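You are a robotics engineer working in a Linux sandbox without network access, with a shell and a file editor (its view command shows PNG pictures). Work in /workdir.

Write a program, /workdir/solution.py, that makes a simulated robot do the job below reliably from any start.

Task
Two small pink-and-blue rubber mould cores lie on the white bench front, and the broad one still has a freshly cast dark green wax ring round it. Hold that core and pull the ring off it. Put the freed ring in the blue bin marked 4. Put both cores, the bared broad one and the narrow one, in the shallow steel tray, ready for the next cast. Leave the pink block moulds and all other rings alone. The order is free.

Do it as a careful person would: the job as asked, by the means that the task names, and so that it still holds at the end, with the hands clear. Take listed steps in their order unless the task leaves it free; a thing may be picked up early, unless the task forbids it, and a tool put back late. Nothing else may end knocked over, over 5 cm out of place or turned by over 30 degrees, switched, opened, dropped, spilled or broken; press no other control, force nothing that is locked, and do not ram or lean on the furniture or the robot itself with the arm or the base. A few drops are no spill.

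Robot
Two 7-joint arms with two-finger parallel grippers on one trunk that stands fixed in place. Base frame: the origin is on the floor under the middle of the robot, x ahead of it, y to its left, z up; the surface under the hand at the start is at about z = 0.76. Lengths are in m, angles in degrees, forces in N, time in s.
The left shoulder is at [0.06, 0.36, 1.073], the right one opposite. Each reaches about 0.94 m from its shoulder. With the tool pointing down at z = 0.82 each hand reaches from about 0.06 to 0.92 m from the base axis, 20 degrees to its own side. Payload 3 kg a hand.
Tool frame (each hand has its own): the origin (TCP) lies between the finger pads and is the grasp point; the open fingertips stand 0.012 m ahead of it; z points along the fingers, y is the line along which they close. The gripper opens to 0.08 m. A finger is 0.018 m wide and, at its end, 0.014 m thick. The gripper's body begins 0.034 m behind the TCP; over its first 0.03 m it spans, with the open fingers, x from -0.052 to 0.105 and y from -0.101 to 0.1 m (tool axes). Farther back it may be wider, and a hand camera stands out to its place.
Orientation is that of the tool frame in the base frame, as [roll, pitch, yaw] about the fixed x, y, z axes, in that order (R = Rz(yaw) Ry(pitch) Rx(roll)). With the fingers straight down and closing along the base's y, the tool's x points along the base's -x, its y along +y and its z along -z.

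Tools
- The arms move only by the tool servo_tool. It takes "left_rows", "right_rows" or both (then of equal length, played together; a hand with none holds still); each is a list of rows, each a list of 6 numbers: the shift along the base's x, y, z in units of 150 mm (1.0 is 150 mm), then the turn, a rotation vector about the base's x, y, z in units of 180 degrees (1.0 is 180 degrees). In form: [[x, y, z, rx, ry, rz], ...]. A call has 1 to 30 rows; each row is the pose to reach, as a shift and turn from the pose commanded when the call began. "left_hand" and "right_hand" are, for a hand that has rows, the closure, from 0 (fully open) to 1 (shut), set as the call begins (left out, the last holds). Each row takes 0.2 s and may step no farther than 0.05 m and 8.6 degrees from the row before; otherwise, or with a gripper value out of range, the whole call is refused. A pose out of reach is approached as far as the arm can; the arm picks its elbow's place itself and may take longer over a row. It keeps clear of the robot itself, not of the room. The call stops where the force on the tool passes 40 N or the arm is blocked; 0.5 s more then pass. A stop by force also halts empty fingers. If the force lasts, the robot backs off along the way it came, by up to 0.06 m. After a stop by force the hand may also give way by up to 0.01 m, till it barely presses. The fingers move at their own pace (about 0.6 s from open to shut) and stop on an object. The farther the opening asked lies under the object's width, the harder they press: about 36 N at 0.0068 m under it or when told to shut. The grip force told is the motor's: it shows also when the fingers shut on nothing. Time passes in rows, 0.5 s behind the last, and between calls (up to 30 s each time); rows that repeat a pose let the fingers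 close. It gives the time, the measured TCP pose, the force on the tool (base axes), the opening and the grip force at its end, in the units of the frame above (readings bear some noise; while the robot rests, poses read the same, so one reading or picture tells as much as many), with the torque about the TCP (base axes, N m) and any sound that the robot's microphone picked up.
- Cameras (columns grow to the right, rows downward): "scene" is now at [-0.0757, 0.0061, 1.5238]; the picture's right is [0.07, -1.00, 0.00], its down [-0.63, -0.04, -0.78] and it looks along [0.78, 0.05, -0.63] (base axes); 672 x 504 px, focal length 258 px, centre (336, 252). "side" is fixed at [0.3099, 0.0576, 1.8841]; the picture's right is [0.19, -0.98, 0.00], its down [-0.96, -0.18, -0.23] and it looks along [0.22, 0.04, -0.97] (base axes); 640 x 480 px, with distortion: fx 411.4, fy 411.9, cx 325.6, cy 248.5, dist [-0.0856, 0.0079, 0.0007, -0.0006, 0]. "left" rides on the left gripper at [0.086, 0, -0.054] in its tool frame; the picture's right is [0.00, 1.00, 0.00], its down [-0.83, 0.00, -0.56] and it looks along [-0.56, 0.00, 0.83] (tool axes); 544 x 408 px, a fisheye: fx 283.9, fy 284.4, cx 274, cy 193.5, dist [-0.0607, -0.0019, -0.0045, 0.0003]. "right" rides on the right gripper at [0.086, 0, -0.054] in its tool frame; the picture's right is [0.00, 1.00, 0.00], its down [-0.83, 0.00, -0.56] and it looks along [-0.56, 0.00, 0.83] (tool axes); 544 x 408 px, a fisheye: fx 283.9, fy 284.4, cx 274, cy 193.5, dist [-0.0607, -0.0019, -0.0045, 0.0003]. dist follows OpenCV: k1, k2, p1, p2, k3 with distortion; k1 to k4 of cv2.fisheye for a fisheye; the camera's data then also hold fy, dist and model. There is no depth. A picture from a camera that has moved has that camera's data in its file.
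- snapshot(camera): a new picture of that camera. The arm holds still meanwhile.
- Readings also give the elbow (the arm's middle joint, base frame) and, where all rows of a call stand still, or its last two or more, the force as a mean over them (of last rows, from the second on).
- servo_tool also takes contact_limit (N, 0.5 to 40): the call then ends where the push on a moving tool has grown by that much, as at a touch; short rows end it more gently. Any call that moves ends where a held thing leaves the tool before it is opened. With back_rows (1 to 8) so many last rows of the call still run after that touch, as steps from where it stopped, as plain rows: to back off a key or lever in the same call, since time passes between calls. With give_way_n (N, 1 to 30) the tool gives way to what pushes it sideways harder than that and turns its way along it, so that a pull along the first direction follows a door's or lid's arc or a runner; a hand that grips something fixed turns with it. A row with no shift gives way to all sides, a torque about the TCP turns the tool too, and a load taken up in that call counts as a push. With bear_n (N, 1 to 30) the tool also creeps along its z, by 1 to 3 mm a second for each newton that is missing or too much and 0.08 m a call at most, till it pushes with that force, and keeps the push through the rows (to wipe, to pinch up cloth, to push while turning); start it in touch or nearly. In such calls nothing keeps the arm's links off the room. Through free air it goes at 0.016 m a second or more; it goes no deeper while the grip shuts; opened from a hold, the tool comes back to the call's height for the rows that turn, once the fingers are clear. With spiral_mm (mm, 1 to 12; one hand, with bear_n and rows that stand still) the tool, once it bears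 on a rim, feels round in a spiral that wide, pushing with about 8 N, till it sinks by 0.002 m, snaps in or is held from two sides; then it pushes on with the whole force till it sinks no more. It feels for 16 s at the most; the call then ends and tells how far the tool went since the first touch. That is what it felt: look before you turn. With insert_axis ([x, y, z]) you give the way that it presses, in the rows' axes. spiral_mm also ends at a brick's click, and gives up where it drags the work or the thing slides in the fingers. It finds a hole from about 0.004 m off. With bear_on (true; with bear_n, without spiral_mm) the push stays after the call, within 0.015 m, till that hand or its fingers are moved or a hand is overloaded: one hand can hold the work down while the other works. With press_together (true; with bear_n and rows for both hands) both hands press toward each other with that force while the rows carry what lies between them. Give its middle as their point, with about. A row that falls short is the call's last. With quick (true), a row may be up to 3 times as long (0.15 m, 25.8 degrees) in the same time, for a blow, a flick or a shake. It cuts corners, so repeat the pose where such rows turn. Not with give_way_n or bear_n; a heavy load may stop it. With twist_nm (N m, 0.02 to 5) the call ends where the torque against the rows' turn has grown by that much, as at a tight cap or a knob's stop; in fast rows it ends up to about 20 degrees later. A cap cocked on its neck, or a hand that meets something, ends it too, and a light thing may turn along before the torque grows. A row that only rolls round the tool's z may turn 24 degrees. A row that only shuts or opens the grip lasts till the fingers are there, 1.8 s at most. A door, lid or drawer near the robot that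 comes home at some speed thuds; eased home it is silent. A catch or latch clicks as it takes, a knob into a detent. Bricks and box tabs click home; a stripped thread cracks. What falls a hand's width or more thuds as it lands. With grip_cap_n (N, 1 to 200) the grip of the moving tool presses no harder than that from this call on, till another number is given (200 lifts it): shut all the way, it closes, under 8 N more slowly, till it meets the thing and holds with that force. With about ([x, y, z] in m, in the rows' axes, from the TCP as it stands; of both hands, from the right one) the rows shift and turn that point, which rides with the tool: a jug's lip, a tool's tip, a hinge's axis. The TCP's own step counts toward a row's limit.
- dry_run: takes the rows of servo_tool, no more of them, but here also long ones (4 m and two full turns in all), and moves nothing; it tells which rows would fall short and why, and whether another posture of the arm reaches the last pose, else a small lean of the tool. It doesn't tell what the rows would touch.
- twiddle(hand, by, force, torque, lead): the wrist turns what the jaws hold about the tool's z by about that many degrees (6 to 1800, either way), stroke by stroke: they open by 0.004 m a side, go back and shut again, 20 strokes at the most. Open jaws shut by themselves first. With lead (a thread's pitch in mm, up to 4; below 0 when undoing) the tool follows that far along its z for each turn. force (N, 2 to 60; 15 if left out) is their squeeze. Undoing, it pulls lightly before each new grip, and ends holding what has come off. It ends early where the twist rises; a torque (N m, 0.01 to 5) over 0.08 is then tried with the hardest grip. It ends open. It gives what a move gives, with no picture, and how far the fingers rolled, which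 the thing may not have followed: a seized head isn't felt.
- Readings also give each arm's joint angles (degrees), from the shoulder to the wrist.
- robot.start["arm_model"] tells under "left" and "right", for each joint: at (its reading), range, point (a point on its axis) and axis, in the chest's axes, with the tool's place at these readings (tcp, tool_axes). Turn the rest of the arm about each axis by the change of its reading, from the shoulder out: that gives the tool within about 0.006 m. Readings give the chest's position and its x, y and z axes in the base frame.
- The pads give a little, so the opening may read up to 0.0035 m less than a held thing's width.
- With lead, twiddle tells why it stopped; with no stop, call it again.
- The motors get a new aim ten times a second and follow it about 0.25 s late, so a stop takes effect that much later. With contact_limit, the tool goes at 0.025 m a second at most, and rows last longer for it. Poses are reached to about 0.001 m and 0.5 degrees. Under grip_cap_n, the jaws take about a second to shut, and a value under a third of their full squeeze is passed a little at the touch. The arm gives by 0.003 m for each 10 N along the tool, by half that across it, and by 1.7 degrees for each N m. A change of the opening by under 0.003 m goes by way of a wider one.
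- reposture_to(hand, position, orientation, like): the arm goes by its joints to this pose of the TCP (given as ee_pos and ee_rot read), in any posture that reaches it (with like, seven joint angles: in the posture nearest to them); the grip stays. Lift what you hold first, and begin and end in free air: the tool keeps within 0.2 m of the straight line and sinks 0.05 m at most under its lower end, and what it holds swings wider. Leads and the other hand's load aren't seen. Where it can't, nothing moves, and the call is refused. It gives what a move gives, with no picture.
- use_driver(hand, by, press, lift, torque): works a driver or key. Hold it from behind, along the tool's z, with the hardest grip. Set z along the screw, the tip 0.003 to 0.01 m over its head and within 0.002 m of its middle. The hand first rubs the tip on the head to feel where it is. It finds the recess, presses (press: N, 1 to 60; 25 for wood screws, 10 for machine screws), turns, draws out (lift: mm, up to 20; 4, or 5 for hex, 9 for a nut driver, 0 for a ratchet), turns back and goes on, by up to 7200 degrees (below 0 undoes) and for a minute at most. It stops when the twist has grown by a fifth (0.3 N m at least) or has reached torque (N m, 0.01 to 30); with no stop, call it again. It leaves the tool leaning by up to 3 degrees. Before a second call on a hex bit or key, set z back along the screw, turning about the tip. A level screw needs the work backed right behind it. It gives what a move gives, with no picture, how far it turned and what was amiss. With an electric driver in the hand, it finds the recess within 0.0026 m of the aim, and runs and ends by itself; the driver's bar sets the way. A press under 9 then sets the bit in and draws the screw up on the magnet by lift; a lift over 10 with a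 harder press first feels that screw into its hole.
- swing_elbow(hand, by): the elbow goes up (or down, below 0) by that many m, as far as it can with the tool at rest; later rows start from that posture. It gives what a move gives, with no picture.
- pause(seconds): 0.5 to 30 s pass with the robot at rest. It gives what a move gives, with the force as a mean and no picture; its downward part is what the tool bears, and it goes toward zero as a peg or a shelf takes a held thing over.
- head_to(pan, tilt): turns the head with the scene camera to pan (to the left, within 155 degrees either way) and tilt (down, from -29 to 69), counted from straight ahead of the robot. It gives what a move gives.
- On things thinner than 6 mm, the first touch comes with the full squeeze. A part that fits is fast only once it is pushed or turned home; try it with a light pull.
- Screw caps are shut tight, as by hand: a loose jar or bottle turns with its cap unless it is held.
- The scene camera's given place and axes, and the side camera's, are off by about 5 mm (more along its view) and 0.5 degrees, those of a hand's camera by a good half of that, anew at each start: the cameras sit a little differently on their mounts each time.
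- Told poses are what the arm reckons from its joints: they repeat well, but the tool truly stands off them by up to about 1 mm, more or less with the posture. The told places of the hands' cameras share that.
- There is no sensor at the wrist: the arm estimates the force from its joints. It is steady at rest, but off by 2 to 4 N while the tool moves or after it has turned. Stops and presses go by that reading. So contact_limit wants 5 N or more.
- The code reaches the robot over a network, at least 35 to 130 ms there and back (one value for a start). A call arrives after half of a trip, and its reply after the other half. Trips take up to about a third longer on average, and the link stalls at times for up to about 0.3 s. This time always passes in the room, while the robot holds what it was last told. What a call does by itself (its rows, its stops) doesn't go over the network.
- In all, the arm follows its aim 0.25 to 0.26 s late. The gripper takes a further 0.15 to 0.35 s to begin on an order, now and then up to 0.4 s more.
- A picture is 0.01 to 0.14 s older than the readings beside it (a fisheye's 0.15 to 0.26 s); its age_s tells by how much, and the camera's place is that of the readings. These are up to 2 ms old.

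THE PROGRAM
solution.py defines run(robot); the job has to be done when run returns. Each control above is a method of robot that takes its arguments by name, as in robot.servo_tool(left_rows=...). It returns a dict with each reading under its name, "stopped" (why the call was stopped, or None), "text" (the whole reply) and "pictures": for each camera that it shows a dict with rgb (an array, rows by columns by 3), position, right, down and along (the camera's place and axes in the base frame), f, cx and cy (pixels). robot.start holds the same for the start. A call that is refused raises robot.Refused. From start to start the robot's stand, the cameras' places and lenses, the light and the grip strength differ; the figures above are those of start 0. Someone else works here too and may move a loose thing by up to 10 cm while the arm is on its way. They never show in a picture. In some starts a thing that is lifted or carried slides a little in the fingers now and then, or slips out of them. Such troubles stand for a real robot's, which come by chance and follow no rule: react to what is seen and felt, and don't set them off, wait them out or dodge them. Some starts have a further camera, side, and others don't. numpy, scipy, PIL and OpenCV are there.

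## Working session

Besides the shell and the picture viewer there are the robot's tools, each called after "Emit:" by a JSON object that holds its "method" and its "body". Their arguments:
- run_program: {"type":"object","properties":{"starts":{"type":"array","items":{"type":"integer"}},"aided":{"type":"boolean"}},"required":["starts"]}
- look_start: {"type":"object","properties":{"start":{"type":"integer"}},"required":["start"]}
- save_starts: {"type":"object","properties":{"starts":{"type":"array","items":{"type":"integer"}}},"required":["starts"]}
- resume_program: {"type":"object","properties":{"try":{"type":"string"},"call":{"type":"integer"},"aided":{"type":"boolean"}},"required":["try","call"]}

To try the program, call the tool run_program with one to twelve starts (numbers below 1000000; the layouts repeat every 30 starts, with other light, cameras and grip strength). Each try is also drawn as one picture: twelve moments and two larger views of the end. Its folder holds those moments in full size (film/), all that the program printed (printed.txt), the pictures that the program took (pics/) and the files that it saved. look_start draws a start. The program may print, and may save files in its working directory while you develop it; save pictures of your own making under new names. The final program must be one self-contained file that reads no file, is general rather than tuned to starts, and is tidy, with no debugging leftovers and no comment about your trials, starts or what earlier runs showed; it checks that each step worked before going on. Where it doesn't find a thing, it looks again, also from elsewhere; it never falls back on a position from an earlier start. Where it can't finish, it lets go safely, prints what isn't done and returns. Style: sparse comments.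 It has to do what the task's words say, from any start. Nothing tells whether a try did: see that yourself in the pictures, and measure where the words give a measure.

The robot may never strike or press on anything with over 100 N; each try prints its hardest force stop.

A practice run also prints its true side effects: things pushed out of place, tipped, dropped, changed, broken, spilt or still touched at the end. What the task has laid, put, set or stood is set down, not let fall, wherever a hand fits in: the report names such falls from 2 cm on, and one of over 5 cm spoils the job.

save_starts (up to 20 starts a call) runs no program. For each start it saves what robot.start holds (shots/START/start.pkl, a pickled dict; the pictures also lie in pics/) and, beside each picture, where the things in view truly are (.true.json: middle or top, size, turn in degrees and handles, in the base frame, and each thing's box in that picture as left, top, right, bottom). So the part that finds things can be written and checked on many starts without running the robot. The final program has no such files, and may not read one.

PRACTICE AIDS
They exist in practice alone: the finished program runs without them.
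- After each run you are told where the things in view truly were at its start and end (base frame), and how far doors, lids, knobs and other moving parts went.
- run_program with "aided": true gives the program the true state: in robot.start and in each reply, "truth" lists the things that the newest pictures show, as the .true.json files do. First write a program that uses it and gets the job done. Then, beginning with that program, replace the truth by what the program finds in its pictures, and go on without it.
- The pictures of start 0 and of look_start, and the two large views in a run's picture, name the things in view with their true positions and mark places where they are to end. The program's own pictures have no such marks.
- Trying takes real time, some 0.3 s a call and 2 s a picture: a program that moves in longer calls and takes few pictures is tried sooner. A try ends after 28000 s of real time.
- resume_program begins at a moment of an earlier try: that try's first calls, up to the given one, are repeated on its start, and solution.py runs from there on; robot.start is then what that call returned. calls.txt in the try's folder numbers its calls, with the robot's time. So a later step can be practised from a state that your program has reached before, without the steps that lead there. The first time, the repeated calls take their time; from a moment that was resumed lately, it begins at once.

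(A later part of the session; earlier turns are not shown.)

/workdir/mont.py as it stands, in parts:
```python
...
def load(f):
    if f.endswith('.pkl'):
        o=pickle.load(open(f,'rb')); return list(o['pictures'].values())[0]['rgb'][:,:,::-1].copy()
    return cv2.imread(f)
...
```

```bash
cd /workdir && cat t_fit.py lib0.py e2.py mont.py geo.py
```

```text
PAD_SIDE,PAD_END=9,8.5
exec(open('src/a_base.py').read()+open('src/b_colour.py').read())
from geo import lp
from mont import mont
import pickle,time
PINK,BLUE,WAX,PLAIN=(255,0,0),(0,255,0),(0,0,255),(0,0,0)
def section(x,w,t,bevel):
    return [(x,sy*y,sz*z) for sy in(-1,1) for sz in(-1,1) for y,z in((w,t-bevel),(w-bevel,t))]
def piece(col,*secs): return col,np.array([p for s in secs for p in section(*s)])*MM
def ring(x,ro=11.3,ri=9.5,w0=2,w1=5.2,sig=13.2,L=40,rs=1.5,rk=2.3):
    def cut(a):
        c,s=np.cos(a),np.sin(a);k=(1-c)/2
        w=w0+(w1-w0)*k**3;r=ro+(sig-ro)*min(1,1.5*k**6)
        return [(x+d*w,q*c,q*s) for d in(-1,1) for q in(ri,r)]
    A=np.linspace(0,2*np.pi,13)
    P=[(WAX,np.array(cut(a)+cut(b))*MM) for a,b in zip(A,A[1:])]
    for y0,y1,r in((11,24,rs),(24,L-3.5,rs),(L-3.5,L,rk)):
        P.append((WAX,np.array([(x+b,y,c) for y in(y0,y1) for _,b,c in section(0,r,r,0.55*r)])*MM))
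    return P
def broad(p):
    return [piece(PINK,(-16,p[0],p[1],.5),(p[2],p[0],p[1],.5)),piece(PINK,(p[2],p[3],p[4],1),(p[5],p[6],p[7],1)),piece(PLAIN,(p[5],p[6],p[7],1),(p[8],p[6],p[7],1)),
      piece(BLUE,(p[8],p[6],p[7],1.5),(4,p[9],p[10],2)),piece(BLUE,(4,p[9],p[10],2),(14,p[9],p[10],2),(16,p[11],p[10]-1,2))]+ring(*p[12:])
def narrow(p):
    return [piece(PINK,(-16,p[0],p[1],.5),(p[2],p[0],p[1],.5)),piece(PINK,(p[2],p[3],p[4],1),(p[5],p[3],p[4],1)),piece(PLAIN,(p[5],p[3],p[4],1),(p[6],p[3],p[4],1)),
      piece(BLUE,(p[6],p[7],p[8],1.5),(9,p[9],p[8],1.5),(16,p[10],p[10],.5))]
class Patch:
    def __init__(s,v,c,r=0.045):
        s.v=v;u=v.project(c);k=r/v.scale(c)
        s.lo=np.maximum(u-k,0).astype(int);hi=(u+k).astype(int)
        s.obs=colours(v)[s.lo[1]:hi[1],s.lo[0]:hi[0]]
    def draw(s,shape,p,R):
        h,w=s.obs.shape[:2];S=3
        im=np.zeros((h*S,w*S,3),np.uint8)
        pts=p+np.vstack([q for _,q in shape])@R.T
        uv=(((s.v.project(pts)-s.lo+.5)*S-.5)*16).astype(np.int32)
        e=np.cumsum([0]+[len(q) for _,q in shape])
        d=np.add.reduceat(np.linalg.norm(pts-s.v.origin,axis=1),e[:-1])/np.diff(e)
        for i in np.argsort(-d): cv2.fillConvexPoly(im,cv2.convexHull(uv[e[i]:e[i+1]]),shape[i][0],cv2.LINE_8,4)
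        return cv2.resize(im,(w,h),interpolation=cv2.INTER_AREA).astype(np.float32)/255
    def res(s,shape,p,R): return cv2.GaussianBlur(s.draw(shape,p,R)-s.obs,(0,0),1.0)[::2,::2].ravel()
def gn(f,x,st,n=6):
    x=np.array(x,float);st=np.array(st,float)
    for _ in range(n):
        r=f(x);J=np.column_stack([(f(x+e*st)-f(x-e*st))/2 for e in np.eye(len(x))])
        H=J.T@J;x=x-np.linalg.solve(H+0.3*np.eye(len(x)),J.T@r)*st
    return x,float((f(x)**2).sum())
pb=np.array([5,3.8,-11.5,7,5.3,-4.5,7.7,5.7,-2.5,8.8,6,7.5, 10,11.3,9.5,2,5.2,13.2,40,1.5,2.3]);pn=np.array([5,3.8,-11,7.3,5.8,1.5,5,5.5,4,4.5,1.5])
Rb=turn(Z,22)@turn(Y,-16);Rn=turn(Z,11)
data=[]
for s in [1,2,3,4,5,6,8,9]:
    for h in ['left','right']:
        O=[pickle.load(open(f'runs/005_start{s}/{h[0]}{n}.pkl','rb')) for n in ['b0','b1','b2','n0']]
        T={t['name']:t for o in O for t in o['truth']}
        P=[o['pictures'][h] for o in O]
        ms=[camera_mount([p]) for p in P[:2]]
        m=camera_mount(P[:2])
        CA=np.array([[0,1,0],[-0.8268,0,-0.5625],[-0.5625,0,0.8268]])
        V=[View(p) for p in P];Rt=[v.axes.T@CA for v in V]
        c=np.array(T['broad mould core']['centre']);n=np.array(T['narrow mould core']['centre'])
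        data.append(dict(s=s,h=h,m=m,ms=ms,V=V,Rt=Rt,o=[v.origin.copy() for v in V],c=c,n=n,pb=[Patch(v,c) for v in V[:3]],pn=[Patch(V[3],n,.025)],x=np.r_[m*1000,0,0,0,0,0,0]))
def setm(d,m):
    for v,o,R in zip(d['V'],d['o'],d['Rt']): v.origin=o+R@m
def pose(d,x): return d['c']+x[3:6]*MM*[1,1,0],Rotation.from_rotvec(np.radians(x[6:9])).as_matrix()@Rb
for it in range(2):
    sh=broad(pb)
    for d in data:
        def f(x):
            setm(d,x[:3]*MM);return np.concatenate([p.res(sh,*pose(d,x)) for p in d['pb']])
        d['x'],c=gn(f,d['x'],[.4]*6+[1.5]*3)
        setm(d,d['x'][:3]*MM)
        if it: print(d['s'],d['h'],(d['m']*1000).round(1),((d['ms'][0]-d['ms'][1])*1000).round(1),(d['x'][:3]-d['m']*1000).round(1),d['x'][3:].round(1),round(c))
    pb,c=gn(lambda q:np.concatenate([p.res(broad(q),*pose(d,d['x'])) for d in data[::3] for p in d['pb']]),pb,[.3]*len(pb),3);print(pb.round(1),c)
print(np.mean([d['x'][:3]-d['m']*1000 for d in data],0),np.std([d['x'][:3]-d['m']*1000 for d in data],0))
pn,c=gn(lambda q:np.concatenate([p.res(narrow(q),d['n']+np.r_[q[-2:],0]*MM,Rn) for d in data for p in d['pn']]),np.r_[pn,0,0],[.3]*(len(pn)+2),5);print(pn.round(1),c)
ims=[]
for d in data[4:6]:
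    for p,sh,po in [(p,broad(pb),pose(d,d['x'])) for p in d['pb']]+[(d['pn'][0],narrow(pn),(d['n'],Rn))]:
        ims+=[cv2.resize((i[...,[1,2,0]]*255).astype(np.uint8),(240,240)) for i in(p.obs,p.draw(sh,*po))]
mont(ims,8,'v/a.png')
import numpy as np, cv2, pickle, time
from scipy.spatial.transform import Rotation as Rot
CAM_P = np.array([0.086, 0, -0.054])
CAM_A = np.array([-0.562, 0, 0.827])
def unit(v):
    v = np.asarray(v, float); return v / np.linalg.norm(v)
def frame(z, y):
    z = unit(z); y = np.asarray(y, float); y = unit(y - z * (y @ z))
    return np.column_stack([np.cross(y, z), y, z])
def rot(axis, deg):
    return Rot.from_rotvec(unit(axis) * np.radians(deg)).as_matrix()
X, Y, Z = np.eye(3)
DOWN = frame(-Z, Y)
class B:
    def __init__(s, robot):
        s.r = robot; s.last = robot.start; s.n = 0
    def call(s, name, **k):
        o = getattr(s.r, name)(**k)
        if 'left_ee_pos' in o: s.last = o
        return o
    def pose(s, h):
        return np.array(s.last[h + '_ee_pos'], float), Rot.from_euler('xyz', s.last[h + '_ee_rot'], degrees=True).as_matrix()
    def rows(s, h, p, R, step=0.04, turn=8):
        p0, R0 = s.pose(h)
        d = np.asarray(p) - p0; rv = Rot.from_matrix(R @ R0.T).as_rotvec()
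        n = max(1, int(np.ceil(np.linalg.norm(d) / step)), int(np.ceil(np.degrees(np.linalg.norm(rv)) / turn)))
        return [[float(x) for x in np.r_[d / 0.15, rv / np.pi] * (i + 1) / n] for i in range(n)]
    def move(s, h, p, R=None, step=0.04, turn=8, grip=None, **k):
        if R is None: R = s.pose(h)[1]
        while True:
            rows = s.rows(h, p, R, step, turn)
            kk = dict(k); kk[h + '_rows'] = rows[:30]
            if grip is not None: kk[h + '_hand'] = grip
            o = s.call('servo_tool', **kk)
            if len(rows) <= 30 or o['stopped']: break
        p1, R1 = s.pose(h)
        print('move', h, np.round(p, 4), 'err mm', np.round((p1 - p) * 1000, 1), 'deg', round(np.degrees(Rot.from_matrix(R @ R1.T).magnitude()), 1), o['stopped'], 'F', o[h + '_force'], 'w', o[h + '_gripper_width'], o[h + '_finger_force'], 'q', o[h + '_joint angles'], 't', o['clock'])
        return o
    def grip(s, h, g, n=1, **k):
        o = s.call('servo_tool', **{h + '_rows': [[0] * 6] * n, h + '_hand': g}, **k)
        print('grip', h, g, o[h + '_gripper_width'], o[h + '_finger_force'], o[h + '_force'], o['stopped'])
        return o
    def snap(s, cam, name=None):
        o = s.call('snapshot', camera=cam)
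        pic = o['pictures'][cam]
        if name: pickle.dump(o, open(name + '.pkl', 'wb'))
        return o
    def view(s, h, target, R, dist):
        c = np.asarray(target) - R @ CAM_A * dist
        return s.move(h, c - R @ CAM_P, R)
def truth(o):
    t = o.get('truth')
    if isinstance(t, dict): t = t.get('things', t)
    return {x['name']: x for x in t}
def show(o):
    try:
        for n, x in truth(o).items():
            if 'core' in n or 'fresh' in n: print('   T', {k: v for k, v in x.items() if k != 'box'})
    except Exception as e: print('no truth', e)
def run(robot):
    b = B(robot)
    T = truth(robot.start)
    c = np.array(T['broad mould core']['centre'])
    Rc = rot(Z, 22) @ rot(Y, -16)
    a, s, n = Rc.T
    RA = Rc @ DOWN
    g = c - 0.009 * a + 0.009 * n
    b.move('right', [0.45, -0.15, 1.1], DOWN)
    b.move('right', g + 0.06 * n, RA, grip=0.5)
    b.move('right', g + 0.01 * n, RA, step=0.02); show(b.snap('right', 'g0'))
    b.move('right', g, RA, step=0.005, contact_limit=8); show(b.snap('right', 'g1'))
    b.grip('right', 1); show(b.snap('right', 'g2'))
    b.move('right', g + 0.13 * Z, RA); show(b.snap('right', 'g3'))
    H = np.array([c[0] + 0.02, c[1] - 0.04, 0.92])
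    al, be = 55, 65
    RA = rot(X, al) @ DOWN
    RB = frame([0, -np.sin(np.radians(be)), -np.cos(np.radians(be))], X)
    b.move('right', H, RA); show(b.snap('right', 'h0'))
    ring = H + RA @ [-0.019, 0, 0.009]
    u = RA[:, 1]
    tgt = ring + 0.034 * u - RB[:, 2] * 0.004
    b.move('left', tgt - RB[:, 2] * 0.15, RB); show(b.snap('left', 'h1')); b.snap('right', 'h1r'); b.snap('scene', 'h1s')
    b.move('left', tgt - RB[:, 2] * 0.05, RB, grip=0.6); show(b.snap('left', 'h2')); b.snap('right', 'h2r')
    b.move('left', tgt, RB, step=0.01); show(b.snap('left', 'h3')); b.snap('right', 'h3r'); b.snap('scene', 'h3s'); b.snap('side', 'h3d')
    b.move('left', tgt, RB, step=0.01)
    o = b.grip('left', 1); print(o['text']); show(b.snap('left', 'h4'))
    for i in range(12):
        o = b.call('servo_tool', left_rows=[[0.002 / 0.15, 0, 0, 0, 0, 0]] * 3)
        print(i, o['left_ee_pos'], o['right_ee_pos'], o['left_force'], o['right_force'], o['left_gripper_width'], o['right_gripper_width'], o['stopped'], o.get('sound'))
        if i % 2: show(b.snap('left', 'p%d' % i))
    print(o['text'])
    b.move('left', tgt + 0.03 * X - RB[:, 2] * 0.08, RB); show(b.snap('left', 'h5')); show(b.snap('right', 'h5r'))
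import sys,pickle,numpy as np,cv2
def load(f):
    if f.endswith('.pkl'):
        o=pickle.load(open(f,'rb')); return list(o['pictures'].values())[0]['rgb'][:,:,::-1].copy()
    return cv2.imread(f)
def mont(ims,cols,out):
    h=max(i.shape[0] for i in ims);w=max(i.shape[1] for i in ims)
    M=np.zeros((h*((len(ims)+cols-1)//cols),w*cols,3),np.uint8)
    for k,i in enumerate(ims): M[h*(k//cols):h*(k//cols)+i.shape[0],w*(k%cols):w*(k%cols)+i.shape[1]]=i
    cv2.imwrite(out,M)
if __name__=='__main__':
    mont([load(f) for f in sys.argv[3:]],int(sys.argv[2]),sys.argv[1])
import numpy as np,cv2,pickle
def project(pic,P):
    P=np.asarray(P,float); d=P-pic['position']
    x,y,z=d@pic['right'],d@pic['down'],d@pic['along']
    k=pic.get('dist')
    if pic.get('model')=='fisheye':
        r=np.hypot(x,y)+1e-12; t=np.arctan2(r,z); td=t*(1+k[0]*t**2+k[1]*t**4+k[2]*t**6+k[3]*t**8)
        u,v=x/r*td,y/r*td
    else:
        u,v=x/z,y/z
        if k is not None:
            r2=u*u+v*v;g=1+k[0]*r2+k[1]*r2**2+k[4]*r2**3
            u,v=u*g+2*k[2]*u*v+k[3]*(r2+2*u*u),v*g+k[2]*(r2+2*v*v)+2*k[3]*u*v
    return np.stack([pic['cx']+pic['f']*u,pic['cy']+pic.get('fy',pic['f'])*v],-1)
def lp(f):
    return list(pickle.load(open(f,'rb'))['pictures'].values())[0]
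def facing(pic,c,half=0.035,res=0.000125,up=(0,0,1)):
    a=np.asarray(c)-pic['position'];a/=np.linalg.norm(a)
    r=np.cross(a,up);r/=np.linalg.norm(r);d=np.cross(a,r)
    g=np.arange(-half,half,res)
    P=np.asarray(c)+g[None,:,None]*r+g[:,None,None]*d
    uv=project(pic,P).astype(np.float32)
    return cv2.remap(pic['rgb'],uv[...,0],uv[...,1],cv2.INTER_CUBIC)[:,:,::-1].copy(),a
def rays(pic,uv):
    uv=np.asarray(uv,float)
    u=(uv[...,0]-pic['cx'])/pic['f'];v=(uv[...,1]-pic['cy'])/pic.get('fy',pic['f'])
    k=pic.get('dist')
    if pic.get('model')=='fisheye':
        td=np.hypot(u,v)+1e-12;t=td.copy()
        for _ in range(12): t=td/(1+k[0]*t**2+k[1]*t**4+k[2]*t**6+k[3]*t**8)
        x,y,z=u/td*np.sin(t),v/td*np.sin(t),np.cos(t)
    else:
        x,y=u,v
        if k is not None:
            for _ in range(12):
                r2=x*x+y*y;g=1+k[0]*r2+k[1]*r2**2+k[4]*r2**3
                x,y=(u-2*k[2]*x*y-k[3]*(r2+2*x*x))/g,(v-k[2]*(r2+2*y*y)-2*k[3]*x*y)/g
        z=np.ones_like(x)
    d=x[...,None]*pic['right']+y[...,None]*pic['down']+z[...,None]*pic['along']
    return d/np.linalg.norm(d,axis=-1,keepdims=True)
def tri(obs):
    A=np.zeros((3,3));b=np.zeros(3)
    for p,uv in obs:
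        d=rays(p,uv);M=np.eye(3)-np.outer(d,d);A+=M;b+=M@p['position']
    x=np.linalg.solve(A,b)
    return x,[float(np.linalg.norm(project(p,x)-uv).round(1)) for p,uv in obs]
```

View /workdir/start0/pics/000_scene.png

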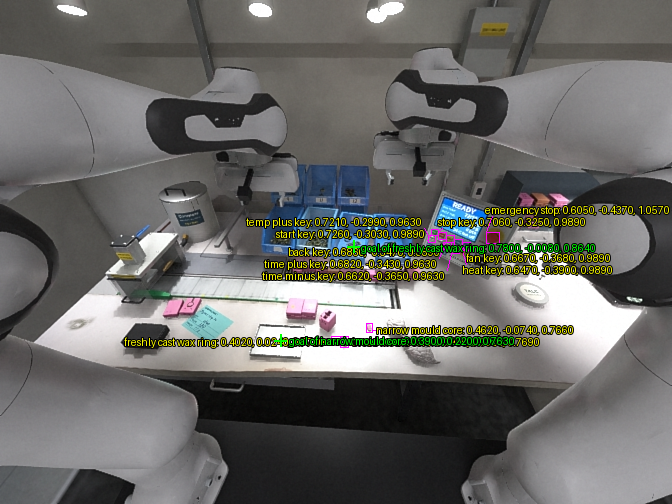

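```bash
cd /workdir && ls runs/004_start0 runs/004_start0/* | head -80; python3 mont.py v/a.png 3 runs/004_start0/{g0,g2,g3,h0,h1,h2,h3,h3r,h5}.pkl; cat runs/004_start0/printed.txt | cut -c1-260 | tail -40; cat e3.py
```

```text
runs/004_start0/calls.txt
runs/004_start0/film.png
runs/004_start0/g0.pkl
runs/004_start0/g1.pkl
runs/004_start0/g2.pkl
runs/004_start0/g3.pkl
runs/004_start0/h0.pkl
runs/004_start0/h1.pkl
runs/004_start0/h1r.pkl
runs/004_start0/h1s.pkl
runs/004_start0/h2.pkl
runs/004_start0/h2r.pkl
runs/004_start0/h3.pkl
runs/004_start0/h3d.pkl
runs/004_start0/h3r.pkl
runs/004_start0/h3s.pkl
runs/004_start0/h4.pkl
runs/004_start0/h5.pkl
runs/004_start0/h5r.pkl
runs/004_start0/p1.pkl
runs/004_start0/p11.pkl
runs/004_start0/p3.pkl
runs/004_start0/p5.pkl
runs/004_start0/p7.pkl
runs/004_start0/p9.pkl
runs/004_start0/printed.txt
runs/004_start0/solution.py

runs/004_start0:
calls.txt
film
film.png
g0.pkl
g1.pkl
g2.pkl
g3.pkl
h0.pkl
h1.pkl
h1r.pkl
h1s.pkl
h2.pkl
h2r.pkl
h3.pkl
h3d.pkl
h3r.pkl
h3s.pkl
h4.pkl
h5.pkl
h5r.pkl
p1.pkl
p11.pkl
p3.pkl
p5.pkl
p7.pkl
p9.pkl
pics
printed.txt
solution.py

runs/004_start0/film:
00_0s.png
01_5s.png
02_5s.png
03_13s.png
04_17s.png
05_20s.png
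06_20s.png
07_26s.png
08_32s.png
09_38s.png
10_38s.png
11_38s.png

runs/004_start0/pics:
000_left.json
000_left.png
000_right.json
000_right.png
000_scene.json
000_scene.png
   T {'name': 'narrow mould core', 'centre': [0.462, -0.074, 0.766], 'size': [0.015, 0.032, 0.012], 'yaw': -79.0, 'tilt': 0, 'foot_top_z': [0.76, 0.772]}
   T {'name': 'core mould', 'centre': [0.464, 0.067, 0.789], 'size': [0.041, 0.046, 0.058], 'yaw': -121.0, 'tilt': 0, 'foot_top_z': [0.76, 0.818]}
10 [0.4582, -0.0023, 0.9439] [0.4177, -0.0315, 0.9202] [-1.8, -4.1, 1.0] [-1.3, 2.4, 0.8] 0.0044 0.0168 None None
11 [0.46, -0.002, 0.9439] [0.4177, -0.0315, 0.9202] [-1.6, -4.4, 0.8] [-1.4, 2.5, 0.9] 0.0044 0.0168 None None
   T {'name': 'broad mould core', 'centre': [0.427, -0.024, 0.915], 'size': [0.012, 0.018, 0.032], 'yaw': 90.0, 'tilt': 88, 'foot_top_z': [0.904, 0.927]}
   T {'name': 'freshly cast wax ring', 'centre': [0.46, -0.018, 0.926], 'size': [0.023, 0.053, 0.011], 'yaw': 90.0, 'tilt': 90, 'foot_top_z': [0.898, 0.955]}
   T {'name': 'narrow mould core', 'centre': [0.462, -0.074, 0.766], 'size': [0.015, 0.032, 0.012], 'yaw': -79.0, 'tilt': 0, 'foot_top_z': [0.76, 0.772]}
   T {'name': 'core mould', 'centre': [0.464, 0.067, 0.789], 'size': [0.041, 0.046, 0.058], 'yaw': -121.0, 'tilt': 0, 'foot_top_z': [0.76, 0.818]}
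clock: 36.7
left_ee_pos: [0.46, -0.002, 0.9439]
left_ee_rot: [179.3, 65.1, 89.3]
left_force: [-1.6, -4.4, 0.8]
left_mean force: [-1.66, -4.42, 0.96]
left_moment: [0.63, -0.04, 0.09]
left_gripper_width: 0.0044
left_finger_force: 35.9
left_joint angles: [57.9, 9.2, -28.1, 139.2, 103.0, 56.6, -143.6]
left_elbow: [0.158, 0.277, 1.373]
right_ee_pos: [0.4177, -0.0315, 0.9202]
right_ee_rot: [124.9, -0.1, -179.9]
right_force: [-1.4, 2.5, 0.9]
right_mean force: [-1.41, 2.37, 0.99]
right_moment: [-0.05, -0.23, -0.1]
right_gripper_width: 0.0168
right_finger_force: 35.7
right_joint angles: [-2.2, 3.3, 35.4, 146.8, 97.1, 42.4, -52.4]
right_elbow: [0.147, -0.3148, 1.3851]
left joints allow a turn about the tool's z of: [60.0, -260.0]
chest position: [-0.0001, -0.0002, 1.0729]
chest axes: [[1.0, 0.0, 0.0], [0.0, 1.0, 0.0], [0.0, 0.0, 1.0]]
head pan, tilt: [3.9, 38.8]
move left [0.467  0.071  0.9782] err mm [ 0.3 -0.2  0.2] deg 0.2 None F [-0.2, -6.0, 1.7] w 0.0044 35.4 q [52.5, -0.2, -32.3, 144.3, 90.4, 58.3, -139.6] t 38.0
   T {'name': 'broad mould core', 'centre': [0.427, -0.024, 0.915], 'size': [0.012, 0.018, 0.032], 'yaw': 90.0, 'tilt': 89, 'foot_top_z': [0.904, 0.927]}
   T {'name': 'freshly cast wax ring', 'centre': [0.467, 0.055, 0.961], 'size': [0.023, 0.053, 0.011], 'yaw': 91.0, 'tilt': 90, 'foot_top_z': [0.932, 0.989]}
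   T {'name': 'narrow mould core', 'centre': [0.462, -0.074, 0.766], 'size': [0.015, 0.032, 0.012], 'yaw': -79.0, 'tilt': 0, 'foot_top_z': [0.76, 0.772]}
   T {'name': 'core mould', 'centre': [0.464, 0.067, 0.789], 'size': [0.041, 0.046, 0.058], 'yaw': -121.0, 'tilt': 0, 'foot_top_z': [0.76, 0.818]}
   T {'name': 'broad mould core', 'centre': [0.427, -0.024, 0.915], 'size': [0.012, 0.018, 0.032], 'yaw': 90.0, 'tilt': 88, 'foot_top_z': [0.904, 0.927]}
   T {'name': 'freshly cast wax ring', 'centre': [0.467, 0.055, 0.961], 'size': [0.023, 0.053, 0.011], 'yaw': 91.0, 'tilt': 90, 'foot_top_z': [0.932, 0.989]}
   T {'name': 'narrow mould core', 'centre': [0.462, -0.074, 0.766], 'size': [0.015, 0.032, 0.012], 'yaw': -79.0, 'tilt': 0, 'foot_top_z': [0.76, 0.772]}
   T {'name': 'core mould', 'centre': [0.464, 0.067, 0.789], 'size': [0.041, 0.046, 0.058], 'yaw': -121.0, 'tilt': 0, 'foot_top_z': [0.76, 0.818]}
def run(robot):
    b = B(robot)
    T = truth(robot.start)
    c = np.array(T['broad mould core']['centre']); n = np.array(T['narrow mould core']['centre'])
    t = np.array(T['parts bin marked four']['top']); tr = np.array(T['steel ring tray']['top'])
    park = {'left': [0.38, 0.35, 1.12], 'right': [0.38, -0.3, 1.15]}
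    for h in park: b.move(h, park[h], DOWN)
    b.call('head_to', pan=0, tilt=48); b.snap('scene', 'scene')
    Rv = rot(Y, 20) @ DOWN
    for h, sg in (('right', 1), ('left', -1)):
        k = h[0]
        b.move(h, [0.45, -0.08 if h == 'right' else 0.17, 1.0], Rv); b.snap(h, k + 'sur')
        b.view(h, tr, Rv, 0.22); b.snap(h, k + 'tray')
        b.move(h, c + [0, 0, 0.14], DOWN)
        for i, yaw in enumerate([-25, 25, 90]):
            R = rot(Z, yaw * sg) @ rot(Y, 10) @ DOWN
            b.move(h, c + [0, 0, 0.08] - R[:, 0] * 0.02, R); b.snap(h, k + 'b%d' % i)
        b.move(h, n + [0.02, 0, 0.085], DOWN); b.snap(h, k + 'n0')
        b.grip(h, 0.6); b.snap(h, k + 'n1')
        b.grip(h, 1); b.snap(h, k + 'n2')
        b.move(h, [0.5, -0.03, 1.05], rot(Y, -15) @ DOWN, grip=0); b.snap(h, k + 'c0')
        b.move(h, t + [-0.18, 0.04, 0.15], rot(Y, -20) @ DOWN); b.snap(h, k + 'c1')
        b.move(h, t + [-0.11, 0.02, 0.15], rot(Z, -10) @ rot(Y, -20) @ DOWN); b.snap(h, k + 'c2')
        if h == 'left':
            b.move(h, t + [-0.13, 0.18, 0.15], rot(Y, -25) @ DOWN); b.snap(h, k + 'c3')
        b.move(h, [0.5, -0.03, 1.08], DOWN)
        b.move(h, park[h], DOWN)
```

View /workdir/v/a.png

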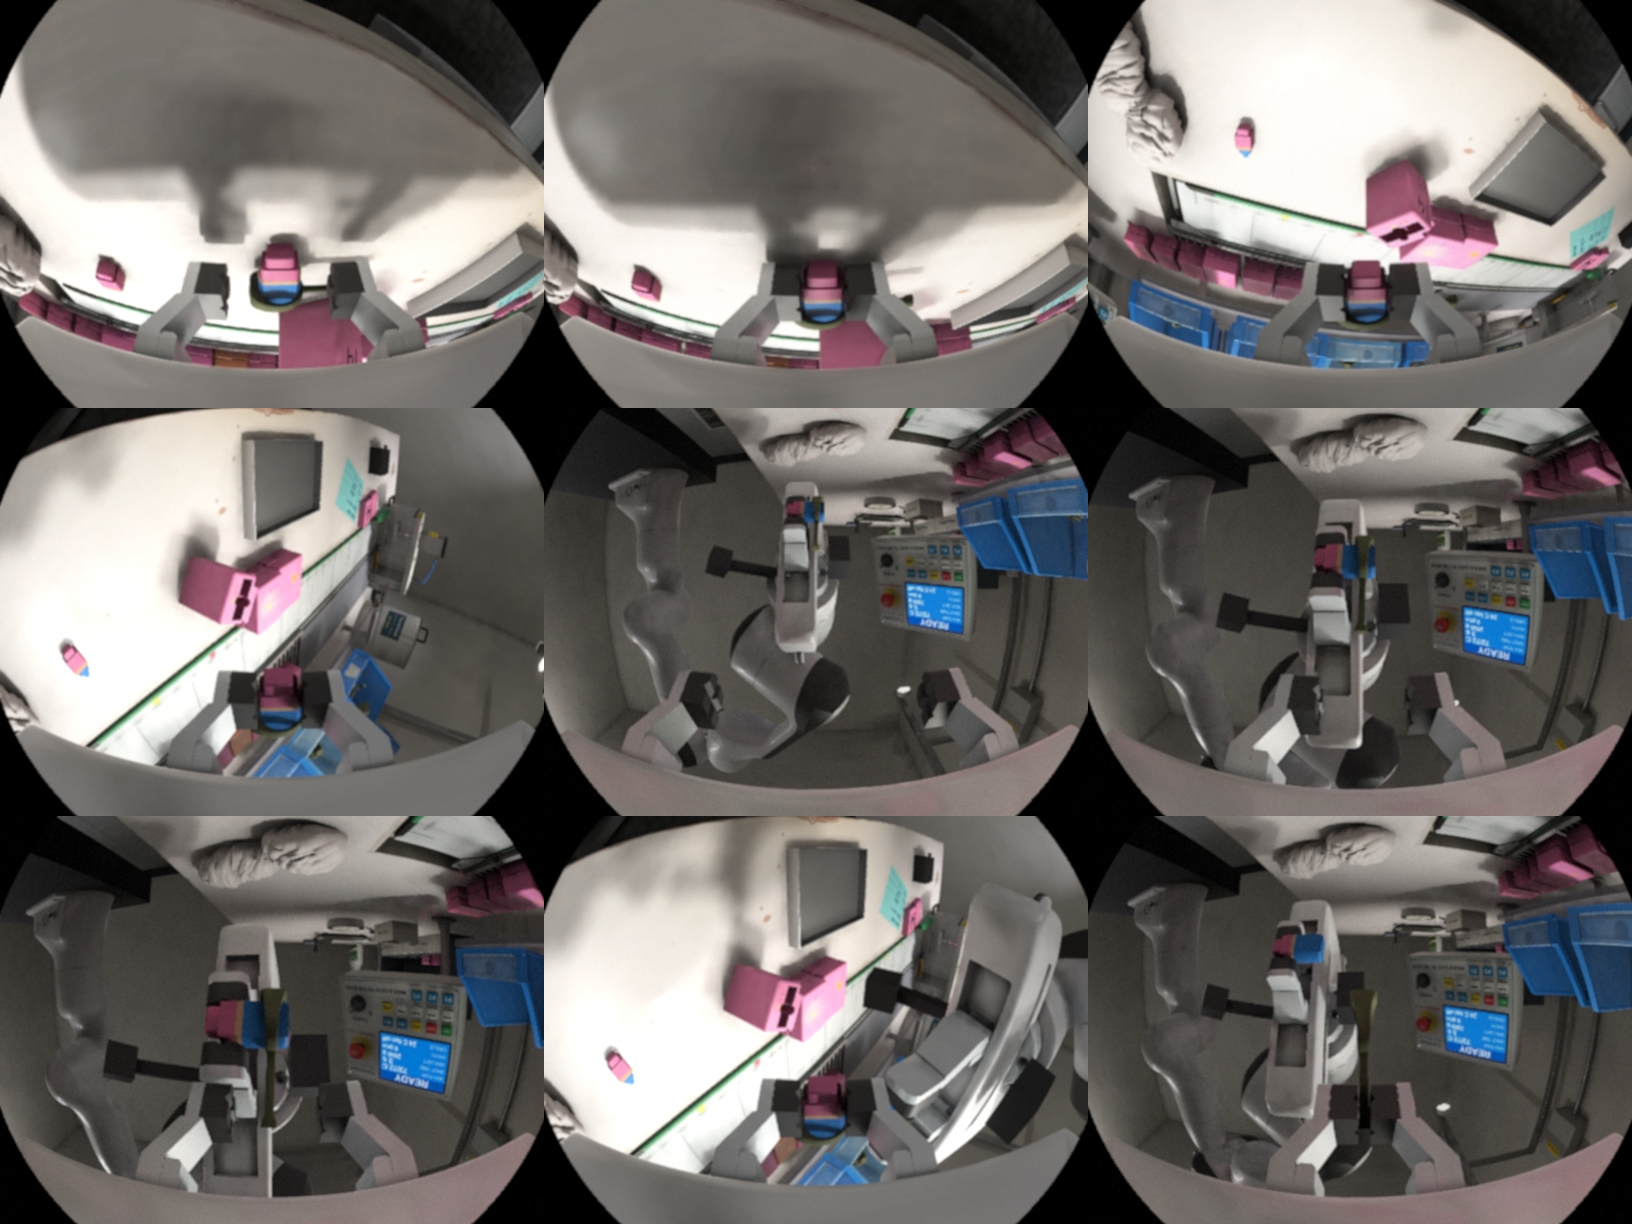

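View /workdir/runs/004_start0/film.png

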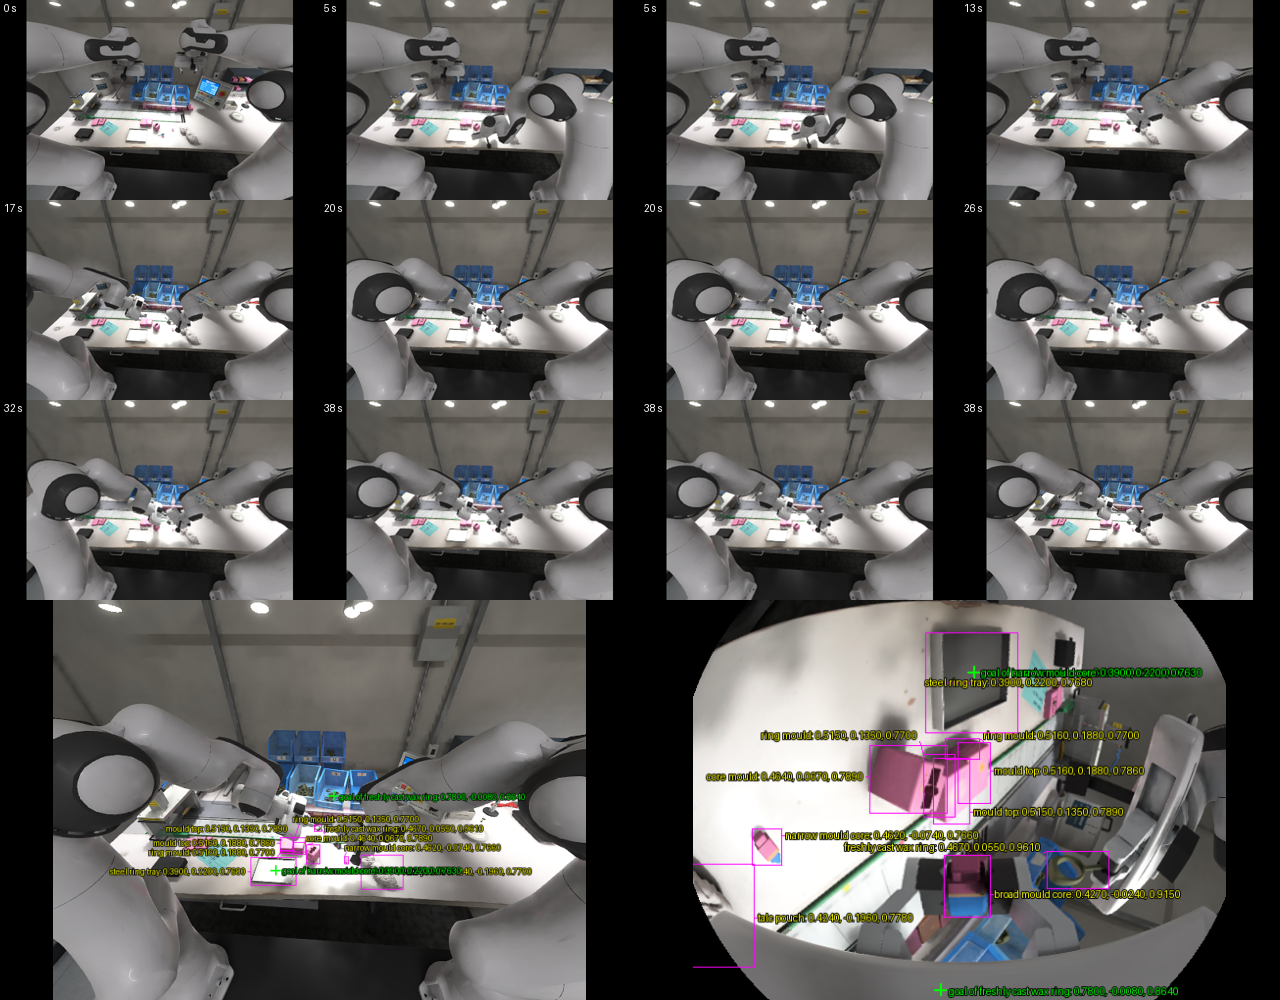

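```bash
cd /workdir && python3 mont.py v/a.png 3 runs/005_start1/{lc0,lc1,lc2,lc3,lsur,rsur,lb0,lb1,ln0}.pkl; python3 - <<'E'
import pickle,json,glob
o=pickle.load(open('runs/005_start1/scene.pkl','rb'))
for t in o['truth']: print({k:v for k,v in t.items() if k!='box'})
E
```

```text
{'name': 'broad mould core', 'centre': [0.448, -0.092, 0.769], 'size': [0.012, 0.018, 0.032], 'yaw': 22.0, 'tilt': 74, 'foot_top_z': [0.759, 0.779]}
{'name': 'freshly cast wax ring', 'centre': [0.452, -0.076, 0.772], 'size': [0.023, 0.053, 0.011], 'yaw': 22.0, 'tilt': 74, 'foot_top_z': [0.759, 0.784]}
{'name': 'parts bin marked four', 'top': [0.83, -0.108, 0.864], 'size': [0.113, 0.176], 'yaw': -100.0}
{'name': 'steel ring tray', 'top': [0.44, 0.12, 0.763], 'size': [0.153, 0.103], 'yaw': -90.0}
{'name': 'narrow mould core', 'centre': [0.512, -0.174, 0.766], 'size': [0.015, 0.032, 0.012], 'yaw': -79.0, 'tilt': 0, 'foot_top_z': [0.76, 0.772]}
{'name': 'emergency stop', 'centre': [0.655, -0.537, 1.057], 'handles': [[0.651, -0.534, 1.058]], 'moves': 'slides', 'axis': [0.73, -0.65, -0.21], 'now': 0.0, 'shut_open': [0.0, 0.007]}
{'name': 'work card', 'centre': [0.495, 0.386, 0.76], 'corners': [[0.576, 0.427, 0.76], [0.484, 0.476, 0.76], [0.414, 0.345, 0.761], [0.507, 0.296, 0.76]], 'top_z': 0.761, 'own_corners': [[0.484, 0.476, 0.76], [0.414, 0.345, 0.761], [0.507, 0.296, 0.76], [0.576, 0.427, 0.76]], 'lies_open': 1.0}
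{'name': 'talc pouch', 'centre': [0.474, -0.296, 0.778], 'corners': [[0.56, -0.268, 0.768], [0.521, -0.235, 0.775], [0.394, -0.343, 0.768], [0.399, -0.367, 0.76]], 'top_z': 0.804}
{'name': 'sample case lid', 'centre': [0.424, 0.555, 0.789], 'handles': [[0.383, 0.555, 0.789]], 'moves': 'turns', 'axis': [0.0, 1.0, 0.0], 'pivot': [0.463, 0.555, 0.787], 'now': -0.0, 'shut_open': [0.0, 105.0]}
{'name': 'power switch', 'centre': [0.645, -0.528, 0.964], 'handles': [[0.641, -0.524, 0.965]], 'moves': 'turns', 'axis': [0.73, -0.65, -0.21], 'pivot': [0.651, -0.534, 0.962], 'now': 90.0, 'shut_open': [0.0, 90.0]}
{'name': 'heat key', 'centre': [0.697, -0.49, 0.989], 'handles': [[0.695, -0.488, 0.99]], 'moves': 'slides', 'axis': [0.73, -0.65, -0.21], 'now': -0.0, 'shut_open': [0.0, 0.002]}
{'name': 'wax ring', 'centre': [0.569, 0.476, 0.776], 'size': [0.023, 0.041, 0.011], 'yaw': -87.0, 'tilt': 4, 'foot_top_z': [0.769, 0.783]}
{'name': 'fan key', 'centre': [0.717, -0.468, 0.989], 'handles': [[0.714, -0.466, 0.99]], 'moves': 'slides', 'axis': [0.73, -0.65, -0.21], 'now': -0.0, 'shut_open': [0.0, 0.002]}
{'name': 'zero key', 'centre': [0.693, -0.487, 0.963], 'handles': [[0.69, -0.485, 0.963]], 'moves': 'slides', 'axis': [0.73, -0.65, -0.21], 'now': -0.0, 'shut_open': [0.0, 0.002]}
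{'name': 'sample case', 'centre': [0.425, 0.555, 0.773], 'size': [0.11, 0.072, 0.026], 'yaw': -90.0, 'tilt': 0, 'foot_top_z': [0.76, 0.786]}
{'name': 'ring mould', 'centre': [0.557, 0.475, 0.77], 'size': [0.05, 0.068, 0.02], 'yaw': -87.0, 'tilt': 0, 'foot_top_z': [0.76, 0.781]}
```

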